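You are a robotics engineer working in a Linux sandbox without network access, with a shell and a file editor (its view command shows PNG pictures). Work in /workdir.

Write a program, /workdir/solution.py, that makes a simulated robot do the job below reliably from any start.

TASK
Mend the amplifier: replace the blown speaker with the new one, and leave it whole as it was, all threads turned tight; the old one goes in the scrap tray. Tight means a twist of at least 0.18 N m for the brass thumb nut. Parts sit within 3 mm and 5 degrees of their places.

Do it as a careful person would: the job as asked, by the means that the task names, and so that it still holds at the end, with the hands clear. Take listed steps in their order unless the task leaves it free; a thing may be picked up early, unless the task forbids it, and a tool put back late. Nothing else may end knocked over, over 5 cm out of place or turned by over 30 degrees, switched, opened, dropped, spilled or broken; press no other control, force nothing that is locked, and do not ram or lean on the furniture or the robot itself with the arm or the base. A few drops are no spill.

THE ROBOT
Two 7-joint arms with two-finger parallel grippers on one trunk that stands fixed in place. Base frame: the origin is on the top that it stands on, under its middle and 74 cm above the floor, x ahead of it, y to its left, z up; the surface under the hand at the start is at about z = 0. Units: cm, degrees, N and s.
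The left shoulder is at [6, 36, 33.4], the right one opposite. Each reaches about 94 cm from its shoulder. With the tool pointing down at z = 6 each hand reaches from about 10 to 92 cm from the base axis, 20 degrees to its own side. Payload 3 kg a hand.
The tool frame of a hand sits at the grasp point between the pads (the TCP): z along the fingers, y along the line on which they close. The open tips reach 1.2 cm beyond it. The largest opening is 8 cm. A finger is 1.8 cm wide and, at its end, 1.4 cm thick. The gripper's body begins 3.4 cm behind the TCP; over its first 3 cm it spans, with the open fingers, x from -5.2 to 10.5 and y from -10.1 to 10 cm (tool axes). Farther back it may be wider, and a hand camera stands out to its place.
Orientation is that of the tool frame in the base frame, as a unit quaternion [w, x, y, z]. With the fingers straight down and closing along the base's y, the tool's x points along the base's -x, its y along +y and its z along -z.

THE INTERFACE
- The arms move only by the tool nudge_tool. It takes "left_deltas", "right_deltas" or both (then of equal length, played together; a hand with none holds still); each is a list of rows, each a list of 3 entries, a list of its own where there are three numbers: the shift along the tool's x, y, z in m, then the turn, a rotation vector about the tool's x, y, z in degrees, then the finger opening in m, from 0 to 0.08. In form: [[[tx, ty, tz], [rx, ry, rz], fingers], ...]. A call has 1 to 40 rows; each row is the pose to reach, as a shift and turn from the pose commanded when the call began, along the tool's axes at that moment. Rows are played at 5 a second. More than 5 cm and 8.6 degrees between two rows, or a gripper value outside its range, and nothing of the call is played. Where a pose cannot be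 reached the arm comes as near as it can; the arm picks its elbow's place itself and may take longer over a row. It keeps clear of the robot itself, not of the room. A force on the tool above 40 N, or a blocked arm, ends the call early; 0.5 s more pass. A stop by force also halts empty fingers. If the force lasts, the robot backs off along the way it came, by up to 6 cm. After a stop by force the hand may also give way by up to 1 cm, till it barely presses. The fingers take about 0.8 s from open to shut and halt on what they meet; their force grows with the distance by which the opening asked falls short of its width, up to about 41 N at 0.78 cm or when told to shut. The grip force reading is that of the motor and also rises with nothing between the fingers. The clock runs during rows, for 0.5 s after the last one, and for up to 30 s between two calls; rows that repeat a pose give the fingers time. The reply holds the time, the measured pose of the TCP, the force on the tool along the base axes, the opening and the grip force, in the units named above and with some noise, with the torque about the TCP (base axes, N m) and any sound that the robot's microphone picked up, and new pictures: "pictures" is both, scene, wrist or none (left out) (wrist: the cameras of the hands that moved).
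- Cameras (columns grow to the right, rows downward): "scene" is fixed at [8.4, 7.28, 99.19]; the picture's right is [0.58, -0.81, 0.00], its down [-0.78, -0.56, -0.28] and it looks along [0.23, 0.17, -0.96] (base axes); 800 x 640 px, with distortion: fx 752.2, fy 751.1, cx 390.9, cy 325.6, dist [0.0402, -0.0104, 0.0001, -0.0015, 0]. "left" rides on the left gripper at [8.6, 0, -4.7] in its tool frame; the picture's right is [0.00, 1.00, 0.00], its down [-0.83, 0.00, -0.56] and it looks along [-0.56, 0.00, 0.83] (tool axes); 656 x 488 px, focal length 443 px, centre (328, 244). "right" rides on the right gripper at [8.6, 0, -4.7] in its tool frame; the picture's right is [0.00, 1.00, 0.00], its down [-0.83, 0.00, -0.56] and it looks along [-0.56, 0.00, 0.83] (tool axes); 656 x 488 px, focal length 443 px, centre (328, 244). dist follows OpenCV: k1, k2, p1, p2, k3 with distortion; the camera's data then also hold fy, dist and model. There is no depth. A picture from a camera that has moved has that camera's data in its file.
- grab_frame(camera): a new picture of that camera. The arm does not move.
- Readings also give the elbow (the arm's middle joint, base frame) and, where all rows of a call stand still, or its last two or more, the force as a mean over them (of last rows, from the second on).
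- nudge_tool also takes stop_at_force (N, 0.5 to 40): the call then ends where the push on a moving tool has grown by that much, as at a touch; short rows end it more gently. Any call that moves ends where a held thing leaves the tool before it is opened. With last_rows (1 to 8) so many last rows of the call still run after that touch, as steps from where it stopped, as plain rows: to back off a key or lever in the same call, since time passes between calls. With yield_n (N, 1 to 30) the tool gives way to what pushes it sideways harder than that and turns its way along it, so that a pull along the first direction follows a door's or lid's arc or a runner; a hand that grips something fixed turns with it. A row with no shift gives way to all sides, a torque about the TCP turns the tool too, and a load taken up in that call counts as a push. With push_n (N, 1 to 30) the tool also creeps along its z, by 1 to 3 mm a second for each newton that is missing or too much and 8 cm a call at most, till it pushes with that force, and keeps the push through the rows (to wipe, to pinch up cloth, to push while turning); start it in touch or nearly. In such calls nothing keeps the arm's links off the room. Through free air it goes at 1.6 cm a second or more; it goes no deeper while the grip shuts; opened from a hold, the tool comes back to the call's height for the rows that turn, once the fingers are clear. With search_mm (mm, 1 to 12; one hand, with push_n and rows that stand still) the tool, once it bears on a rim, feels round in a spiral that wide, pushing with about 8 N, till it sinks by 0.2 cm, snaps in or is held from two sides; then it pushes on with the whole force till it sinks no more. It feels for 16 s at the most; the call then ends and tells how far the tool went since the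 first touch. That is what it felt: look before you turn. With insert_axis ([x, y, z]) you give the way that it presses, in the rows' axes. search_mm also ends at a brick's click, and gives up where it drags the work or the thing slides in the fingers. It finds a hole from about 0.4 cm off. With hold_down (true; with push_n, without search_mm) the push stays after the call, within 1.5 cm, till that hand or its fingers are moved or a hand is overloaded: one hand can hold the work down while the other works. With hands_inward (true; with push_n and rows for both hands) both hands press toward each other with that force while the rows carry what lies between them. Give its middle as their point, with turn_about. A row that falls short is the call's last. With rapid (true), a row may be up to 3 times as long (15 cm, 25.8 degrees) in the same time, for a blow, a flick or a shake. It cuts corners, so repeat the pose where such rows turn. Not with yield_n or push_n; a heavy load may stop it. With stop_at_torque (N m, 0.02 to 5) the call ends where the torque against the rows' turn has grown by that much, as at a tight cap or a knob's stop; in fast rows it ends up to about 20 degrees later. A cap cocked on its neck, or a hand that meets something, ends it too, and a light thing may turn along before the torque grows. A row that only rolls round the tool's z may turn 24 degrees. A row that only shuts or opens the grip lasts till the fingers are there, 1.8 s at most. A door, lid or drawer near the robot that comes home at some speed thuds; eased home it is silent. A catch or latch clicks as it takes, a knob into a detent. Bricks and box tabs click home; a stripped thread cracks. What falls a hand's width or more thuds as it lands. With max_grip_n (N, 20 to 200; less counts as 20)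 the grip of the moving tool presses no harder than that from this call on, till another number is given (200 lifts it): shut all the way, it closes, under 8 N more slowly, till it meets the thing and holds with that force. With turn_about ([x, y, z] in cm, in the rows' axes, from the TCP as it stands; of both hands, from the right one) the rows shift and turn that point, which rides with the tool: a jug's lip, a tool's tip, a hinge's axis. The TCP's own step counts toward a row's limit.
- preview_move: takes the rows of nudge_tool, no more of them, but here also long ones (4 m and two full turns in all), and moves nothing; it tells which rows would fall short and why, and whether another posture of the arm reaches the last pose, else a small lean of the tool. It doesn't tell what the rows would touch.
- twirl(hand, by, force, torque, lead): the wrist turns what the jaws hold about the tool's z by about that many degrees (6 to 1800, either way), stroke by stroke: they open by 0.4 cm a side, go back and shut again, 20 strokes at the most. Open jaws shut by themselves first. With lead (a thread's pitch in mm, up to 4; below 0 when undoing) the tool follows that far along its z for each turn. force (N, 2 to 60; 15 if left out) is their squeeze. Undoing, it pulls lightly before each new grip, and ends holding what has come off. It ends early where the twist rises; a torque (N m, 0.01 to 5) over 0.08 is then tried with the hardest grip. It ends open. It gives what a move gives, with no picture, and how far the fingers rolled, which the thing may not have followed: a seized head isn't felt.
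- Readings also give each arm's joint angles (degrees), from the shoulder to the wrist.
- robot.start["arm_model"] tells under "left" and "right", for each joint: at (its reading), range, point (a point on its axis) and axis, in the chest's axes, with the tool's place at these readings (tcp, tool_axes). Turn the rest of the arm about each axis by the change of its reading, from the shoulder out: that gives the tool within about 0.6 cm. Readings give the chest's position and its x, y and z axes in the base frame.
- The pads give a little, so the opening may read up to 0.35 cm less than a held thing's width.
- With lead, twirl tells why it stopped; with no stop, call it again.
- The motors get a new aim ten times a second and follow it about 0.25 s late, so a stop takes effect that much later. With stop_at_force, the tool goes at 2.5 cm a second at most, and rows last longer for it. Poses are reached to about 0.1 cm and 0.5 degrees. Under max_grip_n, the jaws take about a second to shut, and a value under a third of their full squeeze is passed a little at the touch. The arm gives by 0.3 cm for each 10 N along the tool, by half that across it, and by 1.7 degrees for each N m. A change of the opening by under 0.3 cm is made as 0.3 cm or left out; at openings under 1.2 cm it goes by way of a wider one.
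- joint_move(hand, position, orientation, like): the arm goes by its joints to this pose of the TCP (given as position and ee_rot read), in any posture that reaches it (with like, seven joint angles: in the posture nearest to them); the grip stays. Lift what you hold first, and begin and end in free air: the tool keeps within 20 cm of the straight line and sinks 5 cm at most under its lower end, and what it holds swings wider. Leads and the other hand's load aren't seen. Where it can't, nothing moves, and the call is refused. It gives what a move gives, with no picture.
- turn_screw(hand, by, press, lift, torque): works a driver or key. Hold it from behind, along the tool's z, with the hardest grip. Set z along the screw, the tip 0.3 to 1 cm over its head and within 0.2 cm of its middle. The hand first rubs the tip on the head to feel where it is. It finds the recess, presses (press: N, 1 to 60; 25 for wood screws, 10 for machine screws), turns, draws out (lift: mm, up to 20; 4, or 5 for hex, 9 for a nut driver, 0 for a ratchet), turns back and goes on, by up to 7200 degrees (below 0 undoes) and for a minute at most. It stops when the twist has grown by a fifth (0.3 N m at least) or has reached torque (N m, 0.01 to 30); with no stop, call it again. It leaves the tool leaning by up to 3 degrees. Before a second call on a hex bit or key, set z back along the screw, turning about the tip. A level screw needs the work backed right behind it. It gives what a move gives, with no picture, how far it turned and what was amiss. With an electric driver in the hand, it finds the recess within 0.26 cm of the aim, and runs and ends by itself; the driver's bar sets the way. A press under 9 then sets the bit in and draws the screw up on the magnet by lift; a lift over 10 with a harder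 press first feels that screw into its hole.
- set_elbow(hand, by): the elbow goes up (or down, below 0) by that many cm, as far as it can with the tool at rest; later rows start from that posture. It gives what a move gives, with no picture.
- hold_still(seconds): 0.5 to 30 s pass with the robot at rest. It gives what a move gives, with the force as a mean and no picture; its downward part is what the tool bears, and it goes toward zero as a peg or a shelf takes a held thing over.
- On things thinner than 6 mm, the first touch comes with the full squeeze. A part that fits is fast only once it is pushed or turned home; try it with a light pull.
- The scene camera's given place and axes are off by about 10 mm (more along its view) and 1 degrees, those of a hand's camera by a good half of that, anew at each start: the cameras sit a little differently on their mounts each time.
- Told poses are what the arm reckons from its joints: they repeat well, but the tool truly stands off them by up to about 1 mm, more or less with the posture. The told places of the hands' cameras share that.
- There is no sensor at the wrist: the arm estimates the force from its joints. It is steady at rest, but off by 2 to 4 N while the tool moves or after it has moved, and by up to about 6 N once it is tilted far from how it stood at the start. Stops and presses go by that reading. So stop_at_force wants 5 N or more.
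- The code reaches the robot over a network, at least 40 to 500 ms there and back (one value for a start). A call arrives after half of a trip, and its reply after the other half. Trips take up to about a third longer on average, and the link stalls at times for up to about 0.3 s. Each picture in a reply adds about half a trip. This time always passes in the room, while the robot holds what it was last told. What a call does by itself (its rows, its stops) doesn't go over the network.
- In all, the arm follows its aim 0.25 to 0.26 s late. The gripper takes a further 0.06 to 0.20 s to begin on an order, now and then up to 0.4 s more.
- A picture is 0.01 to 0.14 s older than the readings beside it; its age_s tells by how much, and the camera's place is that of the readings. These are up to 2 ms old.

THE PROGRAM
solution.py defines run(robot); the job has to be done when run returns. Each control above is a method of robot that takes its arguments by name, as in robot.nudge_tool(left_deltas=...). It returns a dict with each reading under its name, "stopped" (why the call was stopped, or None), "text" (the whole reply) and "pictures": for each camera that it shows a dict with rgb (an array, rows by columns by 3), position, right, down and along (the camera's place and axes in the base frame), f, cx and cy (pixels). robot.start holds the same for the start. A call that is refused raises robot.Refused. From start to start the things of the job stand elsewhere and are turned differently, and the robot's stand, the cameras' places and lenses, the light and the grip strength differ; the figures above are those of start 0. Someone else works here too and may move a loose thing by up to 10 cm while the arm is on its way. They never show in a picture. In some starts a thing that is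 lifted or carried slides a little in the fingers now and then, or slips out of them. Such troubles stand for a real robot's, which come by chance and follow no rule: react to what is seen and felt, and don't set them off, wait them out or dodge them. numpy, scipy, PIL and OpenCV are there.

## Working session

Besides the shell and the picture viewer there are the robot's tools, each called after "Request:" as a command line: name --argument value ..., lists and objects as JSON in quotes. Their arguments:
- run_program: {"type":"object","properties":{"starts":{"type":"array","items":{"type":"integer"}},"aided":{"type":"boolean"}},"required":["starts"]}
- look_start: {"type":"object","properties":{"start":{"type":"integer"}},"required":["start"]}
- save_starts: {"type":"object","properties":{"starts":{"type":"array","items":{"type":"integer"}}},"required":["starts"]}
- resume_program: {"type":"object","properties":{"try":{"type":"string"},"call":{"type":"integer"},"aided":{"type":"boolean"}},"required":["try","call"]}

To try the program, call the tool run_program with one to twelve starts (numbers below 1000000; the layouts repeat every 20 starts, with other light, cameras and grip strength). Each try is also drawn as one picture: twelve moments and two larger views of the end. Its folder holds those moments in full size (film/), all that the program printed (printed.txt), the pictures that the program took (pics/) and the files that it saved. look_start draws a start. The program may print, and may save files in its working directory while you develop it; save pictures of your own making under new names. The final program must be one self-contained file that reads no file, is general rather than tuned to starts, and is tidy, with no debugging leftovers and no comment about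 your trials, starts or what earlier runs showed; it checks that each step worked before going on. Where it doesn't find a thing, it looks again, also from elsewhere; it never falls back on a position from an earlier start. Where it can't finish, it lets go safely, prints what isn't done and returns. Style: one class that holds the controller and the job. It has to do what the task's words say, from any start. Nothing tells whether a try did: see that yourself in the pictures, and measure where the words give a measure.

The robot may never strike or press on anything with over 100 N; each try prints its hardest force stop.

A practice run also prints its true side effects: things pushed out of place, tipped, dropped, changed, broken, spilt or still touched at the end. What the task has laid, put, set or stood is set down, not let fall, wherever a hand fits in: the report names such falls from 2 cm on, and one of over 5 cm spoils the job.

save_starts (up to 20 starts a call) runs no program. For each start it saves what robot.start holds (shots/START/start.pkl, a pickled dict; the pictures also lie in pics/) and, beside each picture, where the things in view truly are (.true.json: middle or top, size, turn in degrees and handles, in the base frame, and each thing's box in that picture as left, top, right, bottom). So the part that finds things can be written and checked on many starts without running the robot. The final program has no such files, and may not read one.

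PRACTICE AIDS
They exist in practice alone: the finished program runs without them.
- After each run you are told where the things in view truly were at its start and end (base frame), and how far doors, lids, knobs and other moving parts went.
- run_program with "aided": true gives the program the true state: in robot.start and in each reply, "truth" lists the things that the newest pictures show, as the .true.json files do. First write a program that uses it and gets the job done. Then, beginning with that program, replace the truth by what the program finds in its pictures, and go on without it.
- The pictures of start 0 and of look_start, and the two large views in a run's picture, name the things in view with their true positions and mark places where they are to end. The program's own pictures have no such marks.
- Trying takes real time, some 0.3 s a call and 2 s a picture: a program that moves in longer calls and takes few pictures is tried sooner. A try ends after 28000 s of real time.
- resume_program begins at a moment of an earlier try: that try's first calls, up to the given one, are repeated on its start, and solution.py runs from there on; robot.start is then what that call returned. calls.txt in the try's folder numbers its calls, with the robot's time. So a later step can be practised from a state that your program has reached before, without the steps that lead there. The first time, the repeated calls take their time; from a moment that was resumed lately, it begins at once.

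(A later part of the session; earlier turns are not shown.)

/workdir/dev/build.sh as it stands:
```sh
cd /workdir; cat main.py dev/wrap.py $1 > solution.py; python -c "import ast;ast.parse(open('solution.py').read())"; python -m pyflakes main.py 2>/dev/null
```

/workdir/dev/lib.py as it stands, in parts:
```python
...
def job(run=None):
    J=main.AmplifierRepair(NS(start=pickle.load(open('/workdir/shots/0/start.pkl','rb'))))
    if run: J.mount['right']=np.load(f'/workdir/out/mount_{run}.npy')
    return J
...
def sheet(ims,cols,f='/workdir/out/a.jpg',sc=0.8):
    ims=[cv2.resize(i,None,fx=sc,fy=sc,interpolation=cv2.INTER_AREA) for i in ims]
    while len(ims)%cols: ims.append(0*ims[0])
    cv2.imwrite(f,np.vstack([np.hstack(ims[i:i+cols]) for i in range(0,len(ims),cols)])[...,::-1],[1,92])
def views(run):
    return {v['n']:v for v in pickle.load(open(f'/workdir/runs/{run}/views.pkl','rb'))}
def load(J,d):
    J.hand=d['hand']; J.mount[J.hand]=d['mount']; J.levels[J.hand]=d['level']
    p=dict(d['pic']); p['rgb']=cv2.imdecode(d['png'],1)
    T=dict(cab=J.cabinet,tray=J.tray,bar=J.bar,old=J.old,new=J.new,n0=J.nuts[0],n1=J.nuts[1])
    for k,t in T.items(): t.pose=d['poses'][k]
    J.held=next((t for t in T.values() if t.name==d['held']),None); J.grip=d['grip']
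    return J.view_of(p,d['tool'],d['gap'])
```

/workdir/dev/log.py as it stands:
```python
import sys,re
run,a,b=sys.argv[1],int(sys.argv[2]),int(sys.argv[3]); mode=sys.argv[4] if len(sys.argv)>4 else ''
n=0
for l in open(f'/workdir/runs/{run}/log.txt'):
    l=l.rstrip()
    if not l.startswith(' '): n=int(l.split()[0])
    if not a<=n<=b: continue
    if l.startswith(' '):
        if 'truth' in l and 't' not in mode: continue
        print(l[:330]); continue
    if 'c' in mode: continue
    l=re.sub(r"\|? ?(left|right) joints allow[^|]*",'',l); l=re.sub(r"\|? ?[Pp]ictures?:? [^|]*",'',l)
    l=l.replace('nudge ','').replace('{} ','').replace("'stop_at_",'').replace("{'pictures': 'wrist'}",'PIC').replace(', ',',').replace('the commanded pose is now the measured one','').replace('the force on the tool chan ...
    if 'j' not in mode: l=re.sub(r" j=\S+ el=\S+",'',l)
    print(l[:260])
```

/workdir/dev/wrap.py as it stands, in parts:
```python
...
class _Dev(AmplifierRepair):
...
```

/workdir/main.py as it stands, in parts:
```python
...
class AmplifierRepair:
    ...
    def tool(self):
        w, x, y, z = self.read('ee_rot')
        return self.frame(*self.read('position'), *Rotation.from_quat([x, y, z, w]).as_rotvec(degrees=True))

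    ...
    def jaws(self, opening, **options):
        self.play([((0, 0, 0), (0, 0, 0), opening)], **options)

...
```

Request:
run_program --starts '[2,21,3,7,0,6]' --aided true

```text
start 2: the program ran to its end; ended at 232 s after 99 calls; force stops 0; side effects: none; picture: runs/025_start2/film.png
truly, at the start (base frame, cm): new speaker middle [33.7, 50.0, 3.4], turned -79.0 degrees; clamp bar middle [30.0, 19.0, 7.6], turned -90.0 degrees; brass thumb nut middle [30.0, 25.8, 8.6], turned -90.0 degrees; brass thumb nut middle [30.0, 12.2, 8.6], turned -90.0 degrees; blown speaker middle [30.4, 19.0, 4.6], turned -90.0 degrees; scrap tray top [37.0, -3.2, 1.3], turned -90.0 degrees; speaker change leaflet middle [60.4, 19.5, 13.3], turned -90.0 degrees; blue pedal lead middle [31.4, 65.3, 0.4]; scrap tray middle [37.0, -3.2, 2.0], turned -90.0 degrees; blue patch plug middle [20.5, 63.2, 0.7], turned -90.0 degrees; red pedal lead middle [31.4, 73.7, 0.4]; practice amplifier cabinet middle [32.6, 19.0, 4.9], turned -90.0 degrees; amplifier work board middle [32.0, 19.0, 0.5], turned -90.0 degrees; drum pad set volume knob middle [81.1, -7.0, 8.4], turned to 0.0 degrees (shut 0.0, open 270.0)
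truly, at the end (base frame, cm): new speaker middle [33.7, 50.0, 3.4], turned -79.0 degrees; clamp bar middle [30.0, 19.0, 7.6], turned -90.0 degrees; brass thumb nut middle [30.0, 25.8, 8.6], turned -90.0 degrees; brass thumb nut middle [32.8, 0.1, 1.9], turned -157.0 degrees; blown speaker middle [30.4, 19.0, 4.6], turned -90.0 degrees; scrap tray top [37.0, -3.2, 1.3], turned -90.0 degrees; blue pedal lead middle [31.4, 65.3, 0.4]; yellow pedal lead middle [31.4, -27.3, 0.4]; red pedal lead middle [31.4, 73.7, 0.4]; green pedal lead middle [31.4, -35.7, 0.4]; yellow patch plug middle [20.5, -25.2, 0.7], turned -90.0 degrees; scrap tray middle [37.0, -3.2, 2.0], turned -90.0 degrees
truly, parts that move: drum pad set volume knob turns from 0 (shut) to 270 (open) degrees: 0 at the start, 0 to 0 on the way, 0 at the end
drop 33 0 12.5 call 84
   landed [([30.0, 25.8, 8.6], -90.0, 0), ([32.8, 0.1, 1.9], -157.0, 0)]
at call 96 put_aside: the thumb nut was not found
cpu 29

start 21: the program ran to its end; ended at 390 s after 167 calls; force stops 2, the hardest at 40 N; side effects: none; picture: runs/025_start21/film.png
truly, at the start (base frame, cm): new speaker middle [26.7, 39.3, 3.4], turned 155.0 degrees; clamp bar middle [30.0, 19.0, 7.6], turned -90.0 degrees; brass thumb nut middle [30.0, 25.8, 8.6], turned -90.0 degrees; brass thumb nut middle [30.0, 12.2, 8.6], turned -90.0 degrees; blown speaker middle [30.4, 19.0, 4.6], turned -90.0 degrees; scrap tray top [37.0, -3.2, 1.3], turned -90.0 degrees; speaker change leaflet middle [60.9, 12.7, 13.3], turned -88.0 degrees; drum pad set volume knob middle [81.1, -7.0, 8.4], turned to 0.0 degrees (shut 0.0, open 270.0); drum pad set power switch middle [80.6, -22.0, 9.0], turned to -0.0 degrees (shut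 0.0, open 36.0); blue pedal lead middle [31.4, 65.3, 0.4]; drum pad set middle [93.0, -3.0, 4.8], turned -90.0 degrees; snare pad middle [95.0, 12.0, 8.5], slid to -0.0 (shut 0.0, open 0.3); scrap tray middle [37.0, -3.2, 2.0], turned -90.0 degrees; tom pad middle [98.5, -4.5, 8.5], slid to -0.0 (shut 0.0, open 0.3); red pedal lead middle [31.4, 73.7, 0.4]
truly, at the end (base frame, cm): new speaker middle [26.7, 39.3, 3.4], turned 155.0 degrees; clamp bar middle [30.0, 19.0, 7.6], turned -90.0 degrees; brass thumb nut middle [30.0, 25.8, 8.6], turned -90.0 degrees; brass thumb nut middle [27.3, 27.5, 2.7], turned -130.0 degrees; blown speaker middle [30.5, 18.9, 4.6], turned -90.0 degrees; scrap tray top [37.0, -3.2, 1.3], turned -90.0 degrees; red pedal lead middle [31.4, 73.7, 0.4]; yellow pedal lead middle [31.4, -27.3, 0.4]; blue pedal lead middle [31.4, 65.3, 0.4]; green pedal lead middle [31.4, -35.7, 0.4]; red patch plug middle [20.5, 71.6, 0.7], turned -90.0 degrees; blue patch plug middle [20.5, 67.4, 0.7], turned -90.0 degrees; scrap tray middle [37.0, -3.2, 2.0], turned -90.0 degrees; yellow patch plug middle [20.5, -25.2, 0.7], turned -90.0 degrees; red patch plug middle [20.5, 75.8, 0.7], turned -90.0 degrees; blue patch plug middle [20.5, 63.2, 0.7], turned -90.0 degrees
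truly, parts that move: drum pad set volume knob turns from 0 (shut) to 270 (open) degrees: 0 at the start, 0 to 0 on the way, 0 at the end; drum pad set power switch turns from 0 (shut) to 36 (open) degrees: -0 at the start, -0 to -0 on the way, -0 at the end; snare pad slides from 0 (shut) to 3 (open) mm: -0 at the start, -0 to -0 on the way, -0 at the end; tom pad slides from 0 (shut) to 3 (open) mm: -0 at the start, -0 to -0 on the way, -0 at the end
drop 27.5 23 12.5 call 85
   landed [([30.0, 25.7, 8.6], -90.0, 0), ([27.3, 27.5, 2.7], -130.0, 0)]
at call 95 put_aside: The thumb nut lay where the fingers could not take it.
at call 101 put_aside: The thumb nut lay where the fingers could not take it.
at call 108 put_aside: The thumb nut lay where the fingers could not take it.
at call 115 put_aside: The thumb nut lay where the fingers could not take it.
at call 121 put_aside: The thumb nut lay where the fingers could not take it.
at call 127 put_aside: The thumb nut lay where the fingers could not take it.
at call 133 put_aside: The thumb nut lay where the fingers could not take it.
at call 139 put_aside: The thumb nut lay where the fingers could not take it.
at call 145 put_aside: The thumb nut lay where the fingers could not take it.
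at call 152 put_aside: The thumb nut lay where the fingers could not take it.
at call 158 put_aside: The thumb nut lay where the fingers could not take it.
at call 164 put_aside: The thumb nut lay where the fingers could not take it.
a step failed again and again
cpu 32

start 3: the program ran to its end; ended at 360 s after 163 calls; force stops 1, the hardest at 40 N; side effects: none; picture: runs/025_start3/film.png
truly, at the start (base frame, cm): new speaker middle [39.3, 43.8, 3.4], turned -96.0 degrees; clamp bar middle [30.0, 19.0, 7.6], turned -90.0 degrees; brass thumb nut middle [30.0, 25.8, 8.6], turned -90.0 degrees; brass thumb nut middle [30.0, 12.2, 8.6], turned -90.0 degrees; blown speaker middle [30.4, 19.0, 4.6], turned -90.0 degrees; scrap tray top [37.0, -3.2, 1.3], turned -90.0 degrees; speaker change leaflet middle [60.9, 18.6, 13.3], turned -89.0 degrees; scrap tray middle [37.0, -3.2, 2.0], turned -90.0 degrees; drum pad set volume knob middle [81.1, -7.0, 8.4], turned to 0.0 degrees (shut 0.0, open 270.0); blue pedal lead middle [31.4, 65.3, 0.4]; practice amplifier cabinet middle [32.7, 19.0, 4.9], turned -90.0 degrees; drum pad set power switch middle [80.6, -22.0, 9.0], turned to -0.0 degrees (shut 0.0, open 36.0); amplifier work board middle [32.0, 19.0, 0.5], turned -90.0 degrees
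truly, at the end (base frame, cm): new speaker middle [39.4, 43.8, 3.4], turned -96.0 degrees; clamp bar middle [32.0, 19.3, 7.6], turned -86.0 degrees; brass thumb nut middle [31.5, 26.1, 8.6], turned -86.0 degrees; brass thumb nut middle [25.9, -4.1, 1.5], turned -158.0 degrees; blown speaker middle [32.4, 19.4, 4.6], turned -86.0 degrees; scrap tray top [37.0, -3.2, 1.3], turned -90.0 degrees; blue pedal lead middle [31.4, 65.3, 0.4]; yellow pedal lead middle [31.4, -27.3, 0.4]; red pedal lead middle [31.4, 73.7, 0.4]; scrap tray middle [37.0, -3.2, 2.0], turned -90.0 degrees
truly, parts that move: drum pad set volume knob turns from 0 (shut) to 270 (open) degrees: 0 at the start, 0 to 0 on the way, 0 at the end; drum pad set power switch turns from 0 (shut) to 36 (open) degrees: -0 at the start, -0 to -0 on the way, -0 at the end
drop 32.5 12 12.5 call 84
   landed [([30.0, 25.8, 8.6], -90.0, 0), ([32.2, 11.9, 2.7], -168.0, 0)]
at call 91 put_aside: The thumb nut lay where the fingers could not take it.
at call 99 put_aside: The thumb nut lay where the fingers could not take it.
at call 107 put_aside: The thumb nut lay where the fingers could not take it.
at call 115 put_aside: The thumb nut lay where the fingers could not take it.
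at call 125 put_aside: The thumb nut slipped out of the fingers.
   back 159 [([31.5, 26.1, 8.6], -86.0, 0), ([25.9, -4.1, 1.5], -158.0, 0)]
cpu 16

start 7: the program ran to its end; ended at 333 s after 165 calls; force stops 2, the hardest at 40 N; side effects: none; picture: runs/025_start7/film.png
truly, at the start (base frame, cm): new speaker middle [36.3, 45.4, 3.4], turned 180.0 degrees; clamp bar middle [30.0, 19.0, 7.6], turned -90.0 degrees; brass thumb nut middle [30.0, 25.8, 8.6], turned -90.0 degrees; brass thumb nut middle [30.0, 12.2, 8.6], turned -90.0 degrees; blown speaker middle [30.4, 19.0, 4.6], turned -90.0 degrees; scrap tray top [37.0, -3.2, 1.3], turned -90.0 degrees; speaker change leaflet middle [60.5, 20.7, 13.3], turned -93.0 degrees; drum pad set volume knob middle [81.1, -7.0, 8.4], turned to 0.0 degrees (shut 0.0, open 270.0); scrap tray middle [37.0, -3.2, 2.0], turned -90.0 degrees; drum pad set power switch middle [80.6, -22.0, 9.0], turned to -0.0 degrees (shut 0.0, open 36.0); blue pedal lead middle [31.4, 65.3, 0.4]; practice amplifier cabinet middle [32.7, 19.0, 4.9], turned -90.0 degrees; drum pad set middle [93.0, -3.0, 4.8], turned -90.0 degrees; blue patch plug middle [20.5, 63.2, 0.7], turned -90.0 degrees; amplifier work board middle [32.0, 19.0, 0.5], turned -90.0 degrees; tom pad middle [98.5, -4.5, 8.5], slid to -0.0 (shut 0.0, open 0.3)
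truly, at the end (base frame, cm): new speaker middle [36.3, 45.4, 3.4], turned 180.0 degrees; clamp bar middle [30.0, 19.0, 7.6], turned -90.0 degrees; brass thumb nut middle [30.0, 25.8, 8.6], turned -90.0 degrees; brass thumb nut middle [26.8, 28.0, 2.7], turned 138.0 degrees; blown speaker middle [30.5, 18.9, 4.6], turned -90.0 degrees; scrap tray top [37.0, -3.2, 1.3], turned -90.0 degrees; red pedal lead middle [31.4, 73.7, 0.4]; yellow pedal lead middle [31.4, -27.3, 0.4]; blue pedal lead middle [31.4, 65.3, 0.4]; green pedal lead middle [31.4, -35.7, 0.4]; yellow patch plug middle [20.5, -25.2, 0.7], turned -90.0 degrees; scrap tray middle [37.0, -3.2, 2.0], turned -90.0 degrees
truly, parts that move: drum pad set volume knob turns from 0 (shut) to 270 (open) degrees: 0 at the start, 0 to 0 on the way, 0 at the end; drum pad set power switch turns from 0 (shut) to 36 (open) degrees: -0 at the start, -0 to -0 on the way, -0 at the end; tom pad slides from 0 (shut) to 3 (open) mm: -0 at the start, -0 to -0 on the way, -0 at the end
drop 27.5 23 12.5 call 89
   landed [([30.0, 25.8, 8.6], -90.0, 0), ([26.8, 28.0, 2.7], 138.0, 180)]
at call 96 put_aside: The arm could not go down.
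at call 102 put_aside: The arm could not go down.
at call 108 put_aside: The arm could not go down.
at call 114 put_aside: The arm could not go down.
at call 120 put_aside: The arm could not go down.
at call 126 put_aside: The arm could not go down.
at call 132 put_aside: The arm could not go down.
at call 138 put_aside: The arm could not go down.
at call 144 put_aside: The arm could not go down.
at call 150 put_aside: The arm could not go down.
at call 156 put_aside: The arm could not go down.
at call 162 put_aside: The arm could not go down.
a step failed again and again
cpu 28

start 0: the program ran to its end; ended at 342 s after 163 calls; force stops 1, the hardest at 40 N; side effects: none; picture: runs/025_start0/film.png
truly, at the start (base frame, cm): new speaker middle [39.3, 47.1, 3.4], turned -1.0 degrees; clamp bar middle [30.0, 19.0, 7.6], turned -90.0 degrees; brass thumb nut middle [30.0, 25.8, 8.6], turned -90.0 degrees; brass thumb nut middle [30.0, 12.2, 8.6], turned -90.0 degrees; blown speaker middle [30.4, 19.0, 4.6], turned -90.0 degrees; scrap tray top [37.0, -3.2, 1.3], turned -90.0 degrees; speaker change leaflet middle [59.5, 20.1, 13.3], turned -90.0 degrees; scrap tray middle [37.0, -3.2, 2.0], turned -90.0 degrees; practice amplifier cabinet middle [32.6, 19.0, 4.9], turned -90.0 degrees; blue pedal lead middle [31.4, 65.3, 0.4]; amplifier work board middle [32.0, 19.0, 0.5], turned -90.0 degrees; red pedal lead middle [31.4, 73.7, 0.4]; blue patch plug middle [20.5, 63.2, 0.7], turned -90.0 degrees; blue patch plug middle [20.5, 67.4, 0.7], turned -90.0 degrees; drum pad set volume knob middle [81.1, -7.0, 8.4], turned to 0.0 degrees (shut 0.0, open 270.0); red patch plug middle [20.5, 71.6, 0.7], turned -90.0 degrees
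truly, at the end (base frame, cm): new speaker middle [39.3, 47.1, 3.4], turned -1.0 degrees; clamp bar middle [30.0, 19.0, 7.6], turned -90.0 degrees; brass thumb nut middle [30.0, 25.8, 8.6], turned -89.0 degrees; brass thumb nut middle [28.7, 9.9, 2.7], turned 177.0 degrees; blown speaker middle [30.4, 19.0, 4.6], turned -90.0 degrees; scrap tray top [37.0, -3.2, 1.3], turned -90.0 degrees; blue pedal lead middle [31.4, 65.3, 0.4]; yellow pedal lead middle [31.4, -27.3, 0.4]; red pedal lead middle [31.4, 73.7, 0.4]; green pedal lead middle [31.4, -35.7, 0.4]; blue patch plug middle [20.5, 67.4, 0.7], turned -90.0 degrees; yellow patch plug middle [20.5, -25.2, 0.7], turned -90.0 degrees; red patch plug middle [20.5, 71.6, 0.7], turned -90.0 degrees; scrap tray middle [37.0, -3.2, 2.0], turned -90.0 degrees; blue patch plug middle [20.5, 63.2, 0.7], turned -90.0 degrees; yellow patch plug middle [20.5, -29.4, 0.7], turned -90.0 degrees
truly, parts that move: drum pad set volume knob turns from 0 (shut) to 270 (open) degrees: 0 at the start, 0 to 0 on the way, 0 at the end
drop 29 10 12.5 call 89
   landed [([30.0, 25.8, 8.6], -90.0, 0), ([28.7, 9.9, 2.7], 177.0, 180)]
at call 94 put_aside: The arm could not go down.
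at call 100 put_aside: The arm could not go down.
at call 106 put_aside: The arm could not go down.
at call 112 put_aside: The arm could not go down.
at call 118 put_aside: The arm could not go down.
at call 124 put_aside: The arm could not go down.
at call 130 put_aside: The arm could not go down.
at call 136 put_aside: The arm could not go down.
at call 142 put_aside: The arm could not go down.
at call 148 put_aside: The arm could not go down.
at call 154 put_aside: The arm could not go down.
at call 160 put_aside: The arm could not go down.
a step failed again and again
cpu 25

start 6: the program ran to its end; ended at 223 s after 100 calls; force stops 0; side effects: none; picture: runs/025_start6/film.png
truly, at the start (base frame, cm): new speaker middle [30.8, 42.3, 3.4], turned 146.0 degrees; clamp bar middle [30.0, 19.0, 7.6], turned -90.0 degrees; brass thumb nut middle [30.0, 25.8, 8.6], turned -90.0 degrees; brass thumb nut middle [30.0, 12.2, 8.6], turned -90.0 degrees; blown speaker middle [30.4, 19.0, 4.6], turned -90.0 degrees; scrap tray top [37.0, -3.2, 1.3], turned -90.0 degrees; speaker change leaflet middle [59.3, 18.5, 13.3], turned -89.0 degrees; scrap tray middle [37.0, -3.2, 2.0], turned -90.0 degrees; practice amplifier cabinet middle [32.7, 19.0, 4.9], turned -90.0 degrees; blue pedal lead middle [31.4, 65.3, 0.4]; amplifier work board middle [32.0, 19.0, 0.5], turned -90.0 degrees; drum pad set power switch middle [80.6, -22.0, 9.0], turned to -0.0 degrees (shut 0.0, open 36.0); blue patch plug middle [20.5, 63.2, 0.7], turned -90.0 degrees; red pedal lead middle [31.4, 73.7, 0.4]; blue patch plug middle [20.5, 67.4, 0.7], turned -90.0 degrees; red patch plug middle [20.5, 71.6, 0.7], turned -90.0 degrees
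truly, at the end (base frame, cm): new speaker middle [30.8, 42.3, 3.4], turned 146.0 degrees; clamp bar middle [30.0, 19.0, 7.6], turned -90.0 degrees; brass thumb nut middle [30.0, 25.8, 8.6], turned -90.0 degrees; brass thumb nut middle [30.0, 27.7, 3.3], turned 155.0 degrees; blown speaker middle [30.5, 18.9, 4.6], turned -90.0 degrees; scrap tray top [37.0, -3.2, 1.3], turned -90.0 degrees; blue pedal lead middle [31.4, 65.3, 0.4]; yellow pedal lead middle [31.4, -27.3, 0.4]; red pedal lead middle [31.4, 73.7, 0.4]; green pedal lead middle [31.4, -35.7, 0.4]; scrap tray middle [37.0, -3.2, 2.0], turned -90.0 degrees; yellow patch plug middle [20.5, -25.2, 0.7], turned -90.0 degrees; blue patch plug middle [20.5, 67.4, 0.7], turned -90.0 degrees; red patch plug middle [20.5, 71.6, 0.7], turned -90.0 degrees; blue patch plug middle [20.5, 63.2, 0.7], turned -90.0 degrees; yellow patch plug middle [20.5, -29.4, 0.7], turned -90.0 degrees
truly, parts that move: drum pad set power switch turns from 0 (shut) to 36 (open) degrees: -0 at the start, -0 to -0 on the way, -0 at the end; snare pad slides from 0 (shut) to 3 (open) mm: -0 at the start, -0 to -0 on the way, -0 at the end
drop 27.5 23 12.5 call 85
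   landed [([30.0, 25.8, 8.6], -90.0, 0), ([30.0, 27.7, 3.3], 155.0, 90)]
at call 97 put_aside: the thumb nut was not found
cpu 35
```

```bash
cd /workdir && python dev/log.py 025_start3 85 140 t | sed -E "s/\('(new spe|clamp b|blown s)'[^)]*\),? ?//g; s/ M=\S+//" | cut -c1-200 | grep -v "PIC\|STEP"
```

```text
85 t=198.0 r n=5 p=[27.92,12.06,26.32] F=[-1.3,0.4,-2.0] gap=3.55 g=0.1
   # truth [('brass t', [30.0, 25.8, 8.6], -90.0, 0), ('brass t', [32.2, 11.9, 2.7], -168.0, 0), ('practic', [32.7, 19.0, 4.9], -90.0, 0)]
   # spot thumb nut True [32.23 11.85  2.03][-0.  0.  0.] ['0.83/64']
87 t=201.3 r n=5 p=[33.0,11.92,12.14] F=[-0.1,-0.2,0.6] gap=0.0 g=34.5
88 t=205.6 r n=17 {force': 12} p=[33.08,11.84,5.58] F=[1.2,-0.5,0.2] gap=0.0 g=34.4
89 t=208.0 r n=8 {force': 5} p=[33.05,11.83,4.54] F=[0.4,-0.9,-0.3] gap=0.0 g=34.9 stopped in row 8 (right hand): the force on the tool changed by as much as was asked; the commanded pose now lies on 
90 t=211.7 r n=15 {'push_n': 6} p=[36.1,13.22,4.07] F=[-4.9,-3.4,4.6] gap=0.0 g=34.2
91 t=213.1 r n=3 p=[36.33,13.19,9.98] F=[0.1,-0.4,-1.8] gap=0.0 g=34.7
   # TROUBLE LookupError('the thumb nut lay where the fingers could not take it')
92 t=214.1 r n=1 p=[36.3,13.18,12.18] F=[0.2,-0.2,-0.7] gap=0.0 g=34.6
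93 t=216.1 r n=6 p=[27.77,11.89,26.3] F=[1.1,0.1,-1.8] gap=0.0 g=34.5
   # truth [('brass t', [30.1, 25.8, 8.6], -90.0, 0), ('brass t', [33.2, 12.5, 2.7], -176.0, 0), ('practic', [32.7, 19.0, 4.9], -90.0, 0)]
   # spot thumb nut True [33.22 12.44  2.17][-0.1  0.1 -0. ] ['1.00/64']
95 t=219.8 r n=6 p=[34.04,12.42,12.27] F=[-0.8,-0.1,0.8] gap=0.0 g=33.8
96 t=224.0 r n=17 {force': 12} p=[34.01,12.44,5.46] F=[-0.1,0.2,0.3] gap=0.0 g=34.7
97 t=226.2 r n=7 {force': 5} p=[34.0,12.47,4.53] F=[-0.2,0.3,1.3] gap=0.0 g=34.8 stopped in row 7 (right hand): the force on the tool changed by as much as was asked; the commanded pose now lies on th
98 t=230.0 r n=15 {'push_n': 6} p=[36.98,13.75,4.51] F=[-8.5,-6.0,6.4] gap=0.0 g=34.4
99 t=231.4 r n=3 p=[37.22,13.8,10.36] F=[-1.1,0.1,-0.7] gap=0.0 g=34.9
   # TROUBLE LookupError('the thumb nut lay where the fingers could not take it')
100 t=232.4 r n=1 p=[37.2,13.76,12.21] F=[0.3,0.5,-0.7] gap=0.0 g=35.4
101 t=234.4 r n=6 p=[28.8,12.46,26.22] F=[0.3,-0.9,-1.8] gap=0.0 g=34.8
   # truth [('brass t', [30.7, 26.0, 8.6], -88.0, 0), ('brass t', [34.8, 12.9, 2.7], -169.0, 0), ('practic', [33.6, 19.2, 4.9], -88.0, 0)]
   # spot thumb nut True [34.81 12.82  2.23][-0.1  0.2  0. ] ['1.00/64']
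103 t=238.1 r n=6 p=[35.37,13.37,12.21] F=[-0.3,-0.6,0.8] gap=0.0 g=34.8
104 t=242.3 r n=17 {force': 12} p=[35.35,13.41,5.59] F=[0.1,0.9,0.2] gap=0.0 g=34.7
105 t=244.8 r n=8 {force': 5} p=[35.4,13.31,4.53] F=[0.5,-1.6,-0.3] gap=0.0 g=35.2 stopped in row 8 (right hand): the force on the tool changed by as much as was asked; the commanded pose now lies on 
106 t=248.6 r n=15 {'push_n': 6} p=[38.26,14.72,4.52] F=[-9.4,-5.5,6.0] gap=0.0 g=35.2
107 t=250.0 r n=3 p=[38.57,14.73,10.45] F=[-0.8,-0.3,-0.8] gap=0.0 g=34.7
   # TROUBLE LookupError('the thumb nut lay where the fingers could not take it')
108 t=251.0 r n=1 p=[38.61,14.66,12.22] F=[0.1,-0.9,-1.2] gap=0.0 g=35.0
109 t=253.0 r n=6 p=[30.29,12.79,26.18] F=[0.1,-1.3,-1.7] gap=0.0 g=34.6
   # truth [('brass t', [31.5, 26.1, 8.6], -86.0, 0), ('brass t', [37.0, 13.8, 2.7], -166.0, 0), ('practic', [34.7, 19.5, 4.9], -86.0, 0)]
   # spot thumb nut True [37.05 13.69  2.19][-0.  0.  0.] ['1.00/64']
111 t=256.8 r n=6 p=[37.05,12.96,12.2] F=[-0.3,-0.1,-0.4] gap=0.0 g=34.7
112 t=261.0 r n=17 {force': 12} p=[37.05,12.88,5.54] F=[0.0,-0.6,0.8] gap=0.0 g=34.4
113 t=263.4 r n=8 {force': 5} p=[37.15,12.86,4.53] F=[0.0,-0.2,0.2] gap=0.0 g=34.6 stopped in row 8 (right hand): the force on the tool changed by as much as was asked; the commanded pose now lies on 
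114 t=264.7 r n=9 {'push_n': 6} p=[37.16,13.03,4.53] F=[-0.5,-1.1,2.5] gap=0.0 g=0.1 stops so far: 1,the hardest at 40 N | stopped in row 3 (right hand): the force on the tool passed its limit at 40 N
115 t=266.1 r n=3 p=[37.15,13.04,10.52] F=[0.6,-1.2,-0.9] gap=0.0 g=0.1 stops so far: 1,the hardest at 40 N
   # TROUBLE LookupError('the thumb nut lay where the fingers could not take it')
116 t=267.1 r n=1 p=[37.17,13.03,12.25] F=[0.5,0.9,-2.0] gap=0.0 g=0.0 stops so far: 1,the hardest at 40 N
117 t=268.9 r n=5 p=[32.66,13.62,26.19] F=[0.2,-0.5,-2.5] gap=0.0 g=0.0 stops so far: 1,the hardest at 40 N
   # truth [('brass t', [31.5, 26.1, 8.6], -86.0, 0), ('brass t', [37.1, 13.8, 2.7], -166.0, 0), ('practic', [34.7, 19.5, 4.9], -86.0, 0)]
   # spot thumb nut True [37.07 13.76  2.29][ 0. -0.  0.] ['1.00/64']
119 t=272.2 r n=5 p=[37.05,13.78,12.14] F=[-0.1,-0.8,-0.3] gap=3.59 g=0.0 stops so far: 1,the hardest at 40 N
120 t=274.0 r n=5 {force': 12} p=[37.17,13.68,10.23] F=[0.3,0.5,1.3] gap=3.59 g=0.1 stops so far: 1,the hardest at 40 N
   # truth [('brass t', [31.5, 26.1, 8.6], -86.0, 0), ('brass t', [37.1, 13.8, 2.7], -166.0, 0), ('practic', [34.7, 19.5, 4.9], -86.0, 0)]
122 t=279.5 r n=16 {force': 8} p=[37.06,13.84,4.45] F=[1.3,0.1,1.3] gap=3.59 g=0.1 stops so far: 1,the hardest at 40 N | stopped in row 16 (right hand): the force on the tool changed by as much as was
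123 t=280.5 r n=1 {force': 8} p=[37.04,13.84,4.43] F=[0.1,0.5,6.6] gap=3.59 g=0.0 stops so far: 1,the hardest at 40 N
124 t=281.7 r n=1 p=[37.04,13.83,4.43] F=[1.3,0.9,5.3] gap=2.32 g=35.7 stops so far: 1,the hardest at 40 N
125 t=282.8 r n=7 {force': 14} p=[37.06,13.74,5.18] F=[0.4,-0.1,-1.4] gap=1.5 g=0.0 stops so far: 1,the hardest at 40 N | stopped in row 3 (right hand): the held thing left the tool; 
   # TROUBLE LookupError('the thumb nut slipped out of the fingers')
126 t=284.3 r n=3 p=[37.05,13.67,12.24] F=[-0.3,-0.4,-1.3] gap=1.5 g=0.0 stops so far: 1,the hardest at 40 N
127 t=286.1 r n=5 p=[32.66,13.7,26.26] F=[0.6,-1.4,-2.2] gap=1.5 g=0.0 stops so far: 1,the hardest at 40 N
   # truth [('brass t', [31.5, 26.1, 8.6], -86.0, 0), ('brass t', [37.2, 14.4, 2.7], -155.0, 0), ('practic', [34.7, 19.5, 4.9], -86.0, 0)]
   # spot thumb nut True [37.27 14.39  2.25][ 0.  -0.   0.1] ['1.00/64']
129 t=289.2 r n=5 p=[37.21,14.45,12.16] F=[-0.2,0.2,0.1] gap=3.59 g=0.0 stops so far: 1,the hardest at 40 N
130 t=291.0 r n=5 {force': 12} p=[37.26,14.35,10.18] F=[0.7,-1.4,1.2] gap=3.59 g=0.1 stops so far: 1,the hardest at 40 N
   # truth [('brass t', [31.5, 26.1, 8.6], -86.0, 0), ('brass t', [37.2, 14.4, 2.7], -155.0, 0), ('practic', [34.7, 19.5, 4.9], -86.0, 0)]
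132 t=296.3 r n=16 {force': 8} p=[37.28,14.41,4.22] F=[0.5,0.2,0.7] gap=3.59 g=0.0 stops so far: 1,the hardest at 40 N
133 t=297.4 r n=1 p=[37.27,14.4,4.19] F=[0.7,-0.7,-0.1] gap=2.32 g=36.2 stops so far: 1,the hardest at 40 N
134 t=299.6 r n=7 {force': 14} p=[37.31,14.33,6.97] F=[1.0,-0.6,-1.3] gap=2.32 g=36.6 stops so far: 1,the hardest at 40 N
135 t=300.8 r n=2 p=[37.27,14.32,12.5] F=[1.4,-0.3,-2.2] gap=2.32 g=36.6 stops so far: 1,the hardest at 40 N
136 t=303.4 r n=8 p=[26.09,-4.11,12.48] F=[0.3,0.2,-0.5] gap=2.32 g=36.2 stops so far: 1,the hardest at 40 N
137 t=307.4 r n=15 {force': 12} p=[26.03,-4.01,6.42] F=[0.0,-0.1,-0.1] gap=2.32 g=36.5 stops so far: 1,the hardest at 40 N
   # truth [('brass t', [31.5, 26.1, 8.6], -86.0, 0), ('brass t', [26.0, -4.0, 4.9], -157.0, 1), ('practic', [34.7, 19.5, 4.9], -86.0, 0)]
   # grip thumb nut [ 0.01 -0.05  2.07][ -0.5  -0.3 179.8] ['1.00/51', '1.00/51', '1.00/51', '1.00/51']
139 t=310.8 r n=7 {force': 7} p=[25.99,-3.96,4.02] F=[1.3,0.2,0.9] gap=2.32 g=35.6 stops so far: 1,the hardest at 40 N
140 t=313.2 r n=9 {force': 7} p=[26.02,-4.06,2.99] F=[-1.2,-2.8,7.0] gap=2.32 g=36.6 stops so far: 1,the hardest at 40 N | stopped in row 8 (right hand): the force on the tool changed by as much as wa
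```

```bash
cd /workdir && python - <<'EOF'
import sys; sys.path.insert(0,'dev')
from lib import *
ims=[]
for r,k in (('025_start2',86),('025_start3',86),('025_start6',87),('025_start7',91),('025_start0',91),('024_start21',258)):
    V=views(r); n=min((n for n in V if n>=k)); J=job(); v=load(J,V[n]); im=np.clip(v.image,0,255).astype(np.uint8)
    ims.append(im[60:420,120:560])
sheet(ims,3,sc=1)
EOF
```

```text
(no output)
```

View /workdir/out/a.jpg

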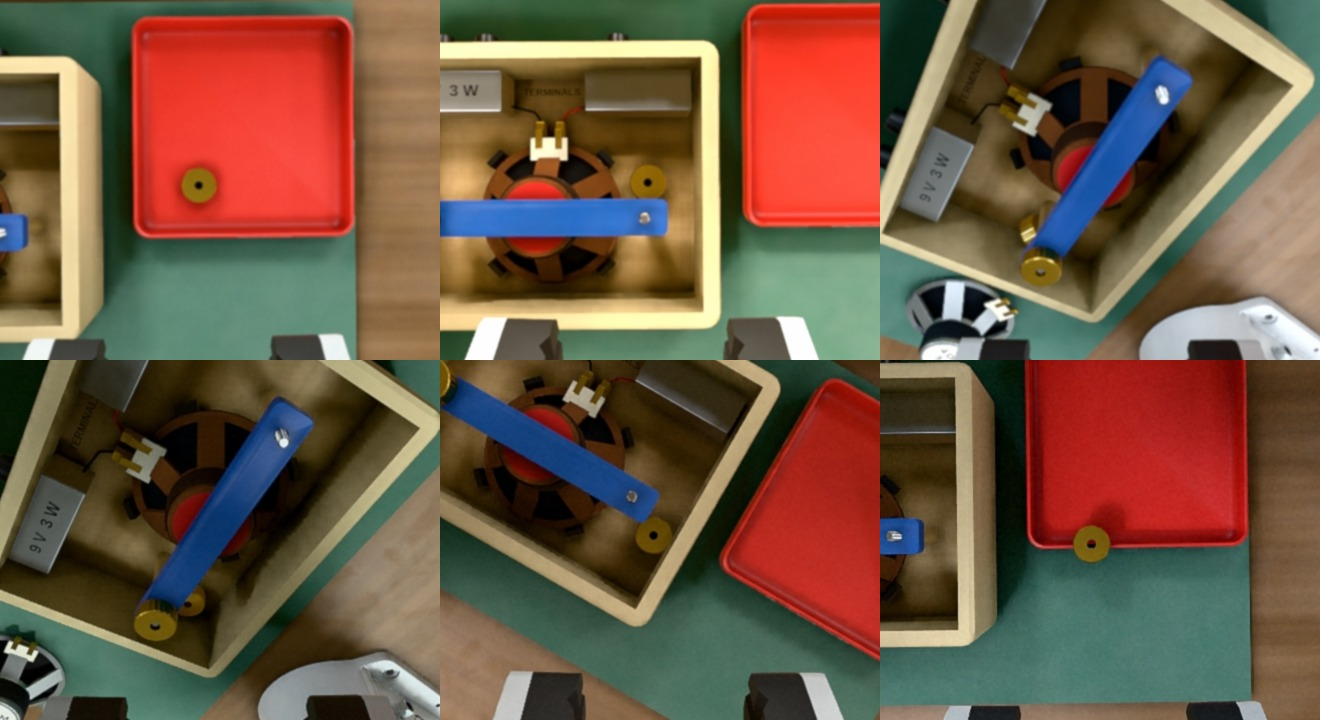

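```bash
cd /workdir && cat > dev/x_hand.py <<'EOF'

def _mend(s):
    cam = np.array(s.robot.start['pictures']['scene']['position']); al = np.array(s.robot.start['pictures']['scene']['along'])
    s.jaws(3.6)
    p = cam + 42 * al + (8, -8, 0)
    out = []
    z = cam - p; z /= np.linalg.norm(z)
    for mode in ('up', 'side'):
        for yaw in (0, 90, 180, 270):
            x = np.array([np.cos(np.radians(yaw)), np.sin(np.radians(yaw)), 0]); x -= z * (x @ z); x /= np.linalg.norm(x)
            R = np.c_[x, np.cross(z, x), z] if mode == 'up' else np.c_[np.cross(z, x), z, x]
            q = Rotation.from_matrix(R).as_quat()
            try: s.reading = s.robot.joint_move(hand='right', position=p.tolist(), orientation=[q[3], *q[:3]])
            except s.robot.Refused as e: print(mode, yaw, str(e)[:80]); continue
            pic = s.robot.grab_frame(camera='scene')['pictures']['scene']
            out.append((pic, s.tool())); break
    _pk.dump(out, open('hand.pkl', 'wb'))
_Dev.mend = _mend
EOF
sh dev/build.sh dev/x_hand.py
```

```text
(no output)
```

Request:
run_program --starts '[0]' --aided true

```text
start 0: the program ran to its end; ended at 8 s after 7 calls; force stops 0; side effects: none; picture: runs/026_start0/film.png
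truly, at the start (base frame, cm): new speaker middle [39.3, 47.1, 3.4], turned -1.0 degrees; clamp bar middle [30.0, 19.0, 7.6], turned -90.0 degrees; brass thumb nut middle [30.0, 25.8, 8.6], turned -90.0 degrees; brass thumb nut middle [30.0, 12.2, 8.6], turned -90.0 degrees; blown speaker middle [30.4, 19.0, 4.6], turned -90.0 degrees; scrap tray top [37.0, -3.2, 1.3], turned -90.0 degrees; speaker change leaflet middle [59.5, 20.1, 13.3], turned -90.0 degrees; scrap tray middle [37.0, -3.2, 2.0], turned -90.0 degrees; practice amplifier cabinet middle [32.6, 19.0, 4.9], turned -90.0 degrees; blue pedal lead middle [31.4, 65.3, 0.4]; amplifier work board middle [32.0, 19.0, 0.5], turned -90.0 degrees; red pedal lead middle [31.4, 73.7, 0.4]; blue patch plug middle [20.5, 63.2, 0.7], turned -90.0 degrees; blue patch plug middle [20.5, 67.4, 0.7], turned -90.0 degrees; drum pad set volume knob middle [81.1, -7.0, 8.4], turned to 0.0 degrees (shut 0.0, open 270.0); red patch plug middle [20.5, 71.6, 0.7], turned -90.0 degrees
truly, at the end (base frame, cm): new speaker middle [39.3, 47.1, 3.4], turned -1.0 degrees; clamp bar middle [30.0, 19.0, 7.6], turned -90.0 degrees; brass thumb nut middle [30.0, 25.8, 8.6], turned -90.0 degrees; brass thumb nut middle [30.0, 12.2, 8.6], turned -90.0 degrees; blown speaker middle [30.4, 19.0, 4.6], turned -90.0 degrees; blue pedal lead middle [31.4, 65.3, 0.4]; red pedal lead middle [31.4, 73.7, 0.4]; blue patch plug middle [20.5, 63.2, 0.7], turned -90.0 degrees; blue patch plug middle [20.5, 67.4, 0.7], turned -90.0 degrees; red patch plug middle [20.5, 71.6, 0.7], turned -90.0 degrees; red patch plug middle [20.5, 75.8, 0.7], turned -90.0 degrees
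truly, parts that move: drum pad set volume knob turns from 0 (shut) to 270 (open) degrees: 0 at the start, 0 to 0 on the way, 0 at the end
up 0 it found no way there; nothing moved
up 90 it found no way there; nothing moved
up 180 it found no way there; nothing moved
up 270 it found no way there; nothing moved
cpu 0
```

```bash
cd /workdir && python - <<'EOF'
import sys; sys.path.insert(0,'dev')
from lib import *
out=pickle.load(open('runs/026_start0/hand.pkl','rb')); print(len(out))
ims=[cv2.resize(p['rgb'],(640,512)) for p,T in out]
for f in ('start0/pics/000_scene.png','runs/020_start2/film/01_47s.png','runs/020_start2/film/07_452s.png'):
    ims.append(cv2.resize(cv2.imread(f)[...,::-1],(640,512)))
sheet(ims,2,sc=1)
EOF
```

```text
1
```

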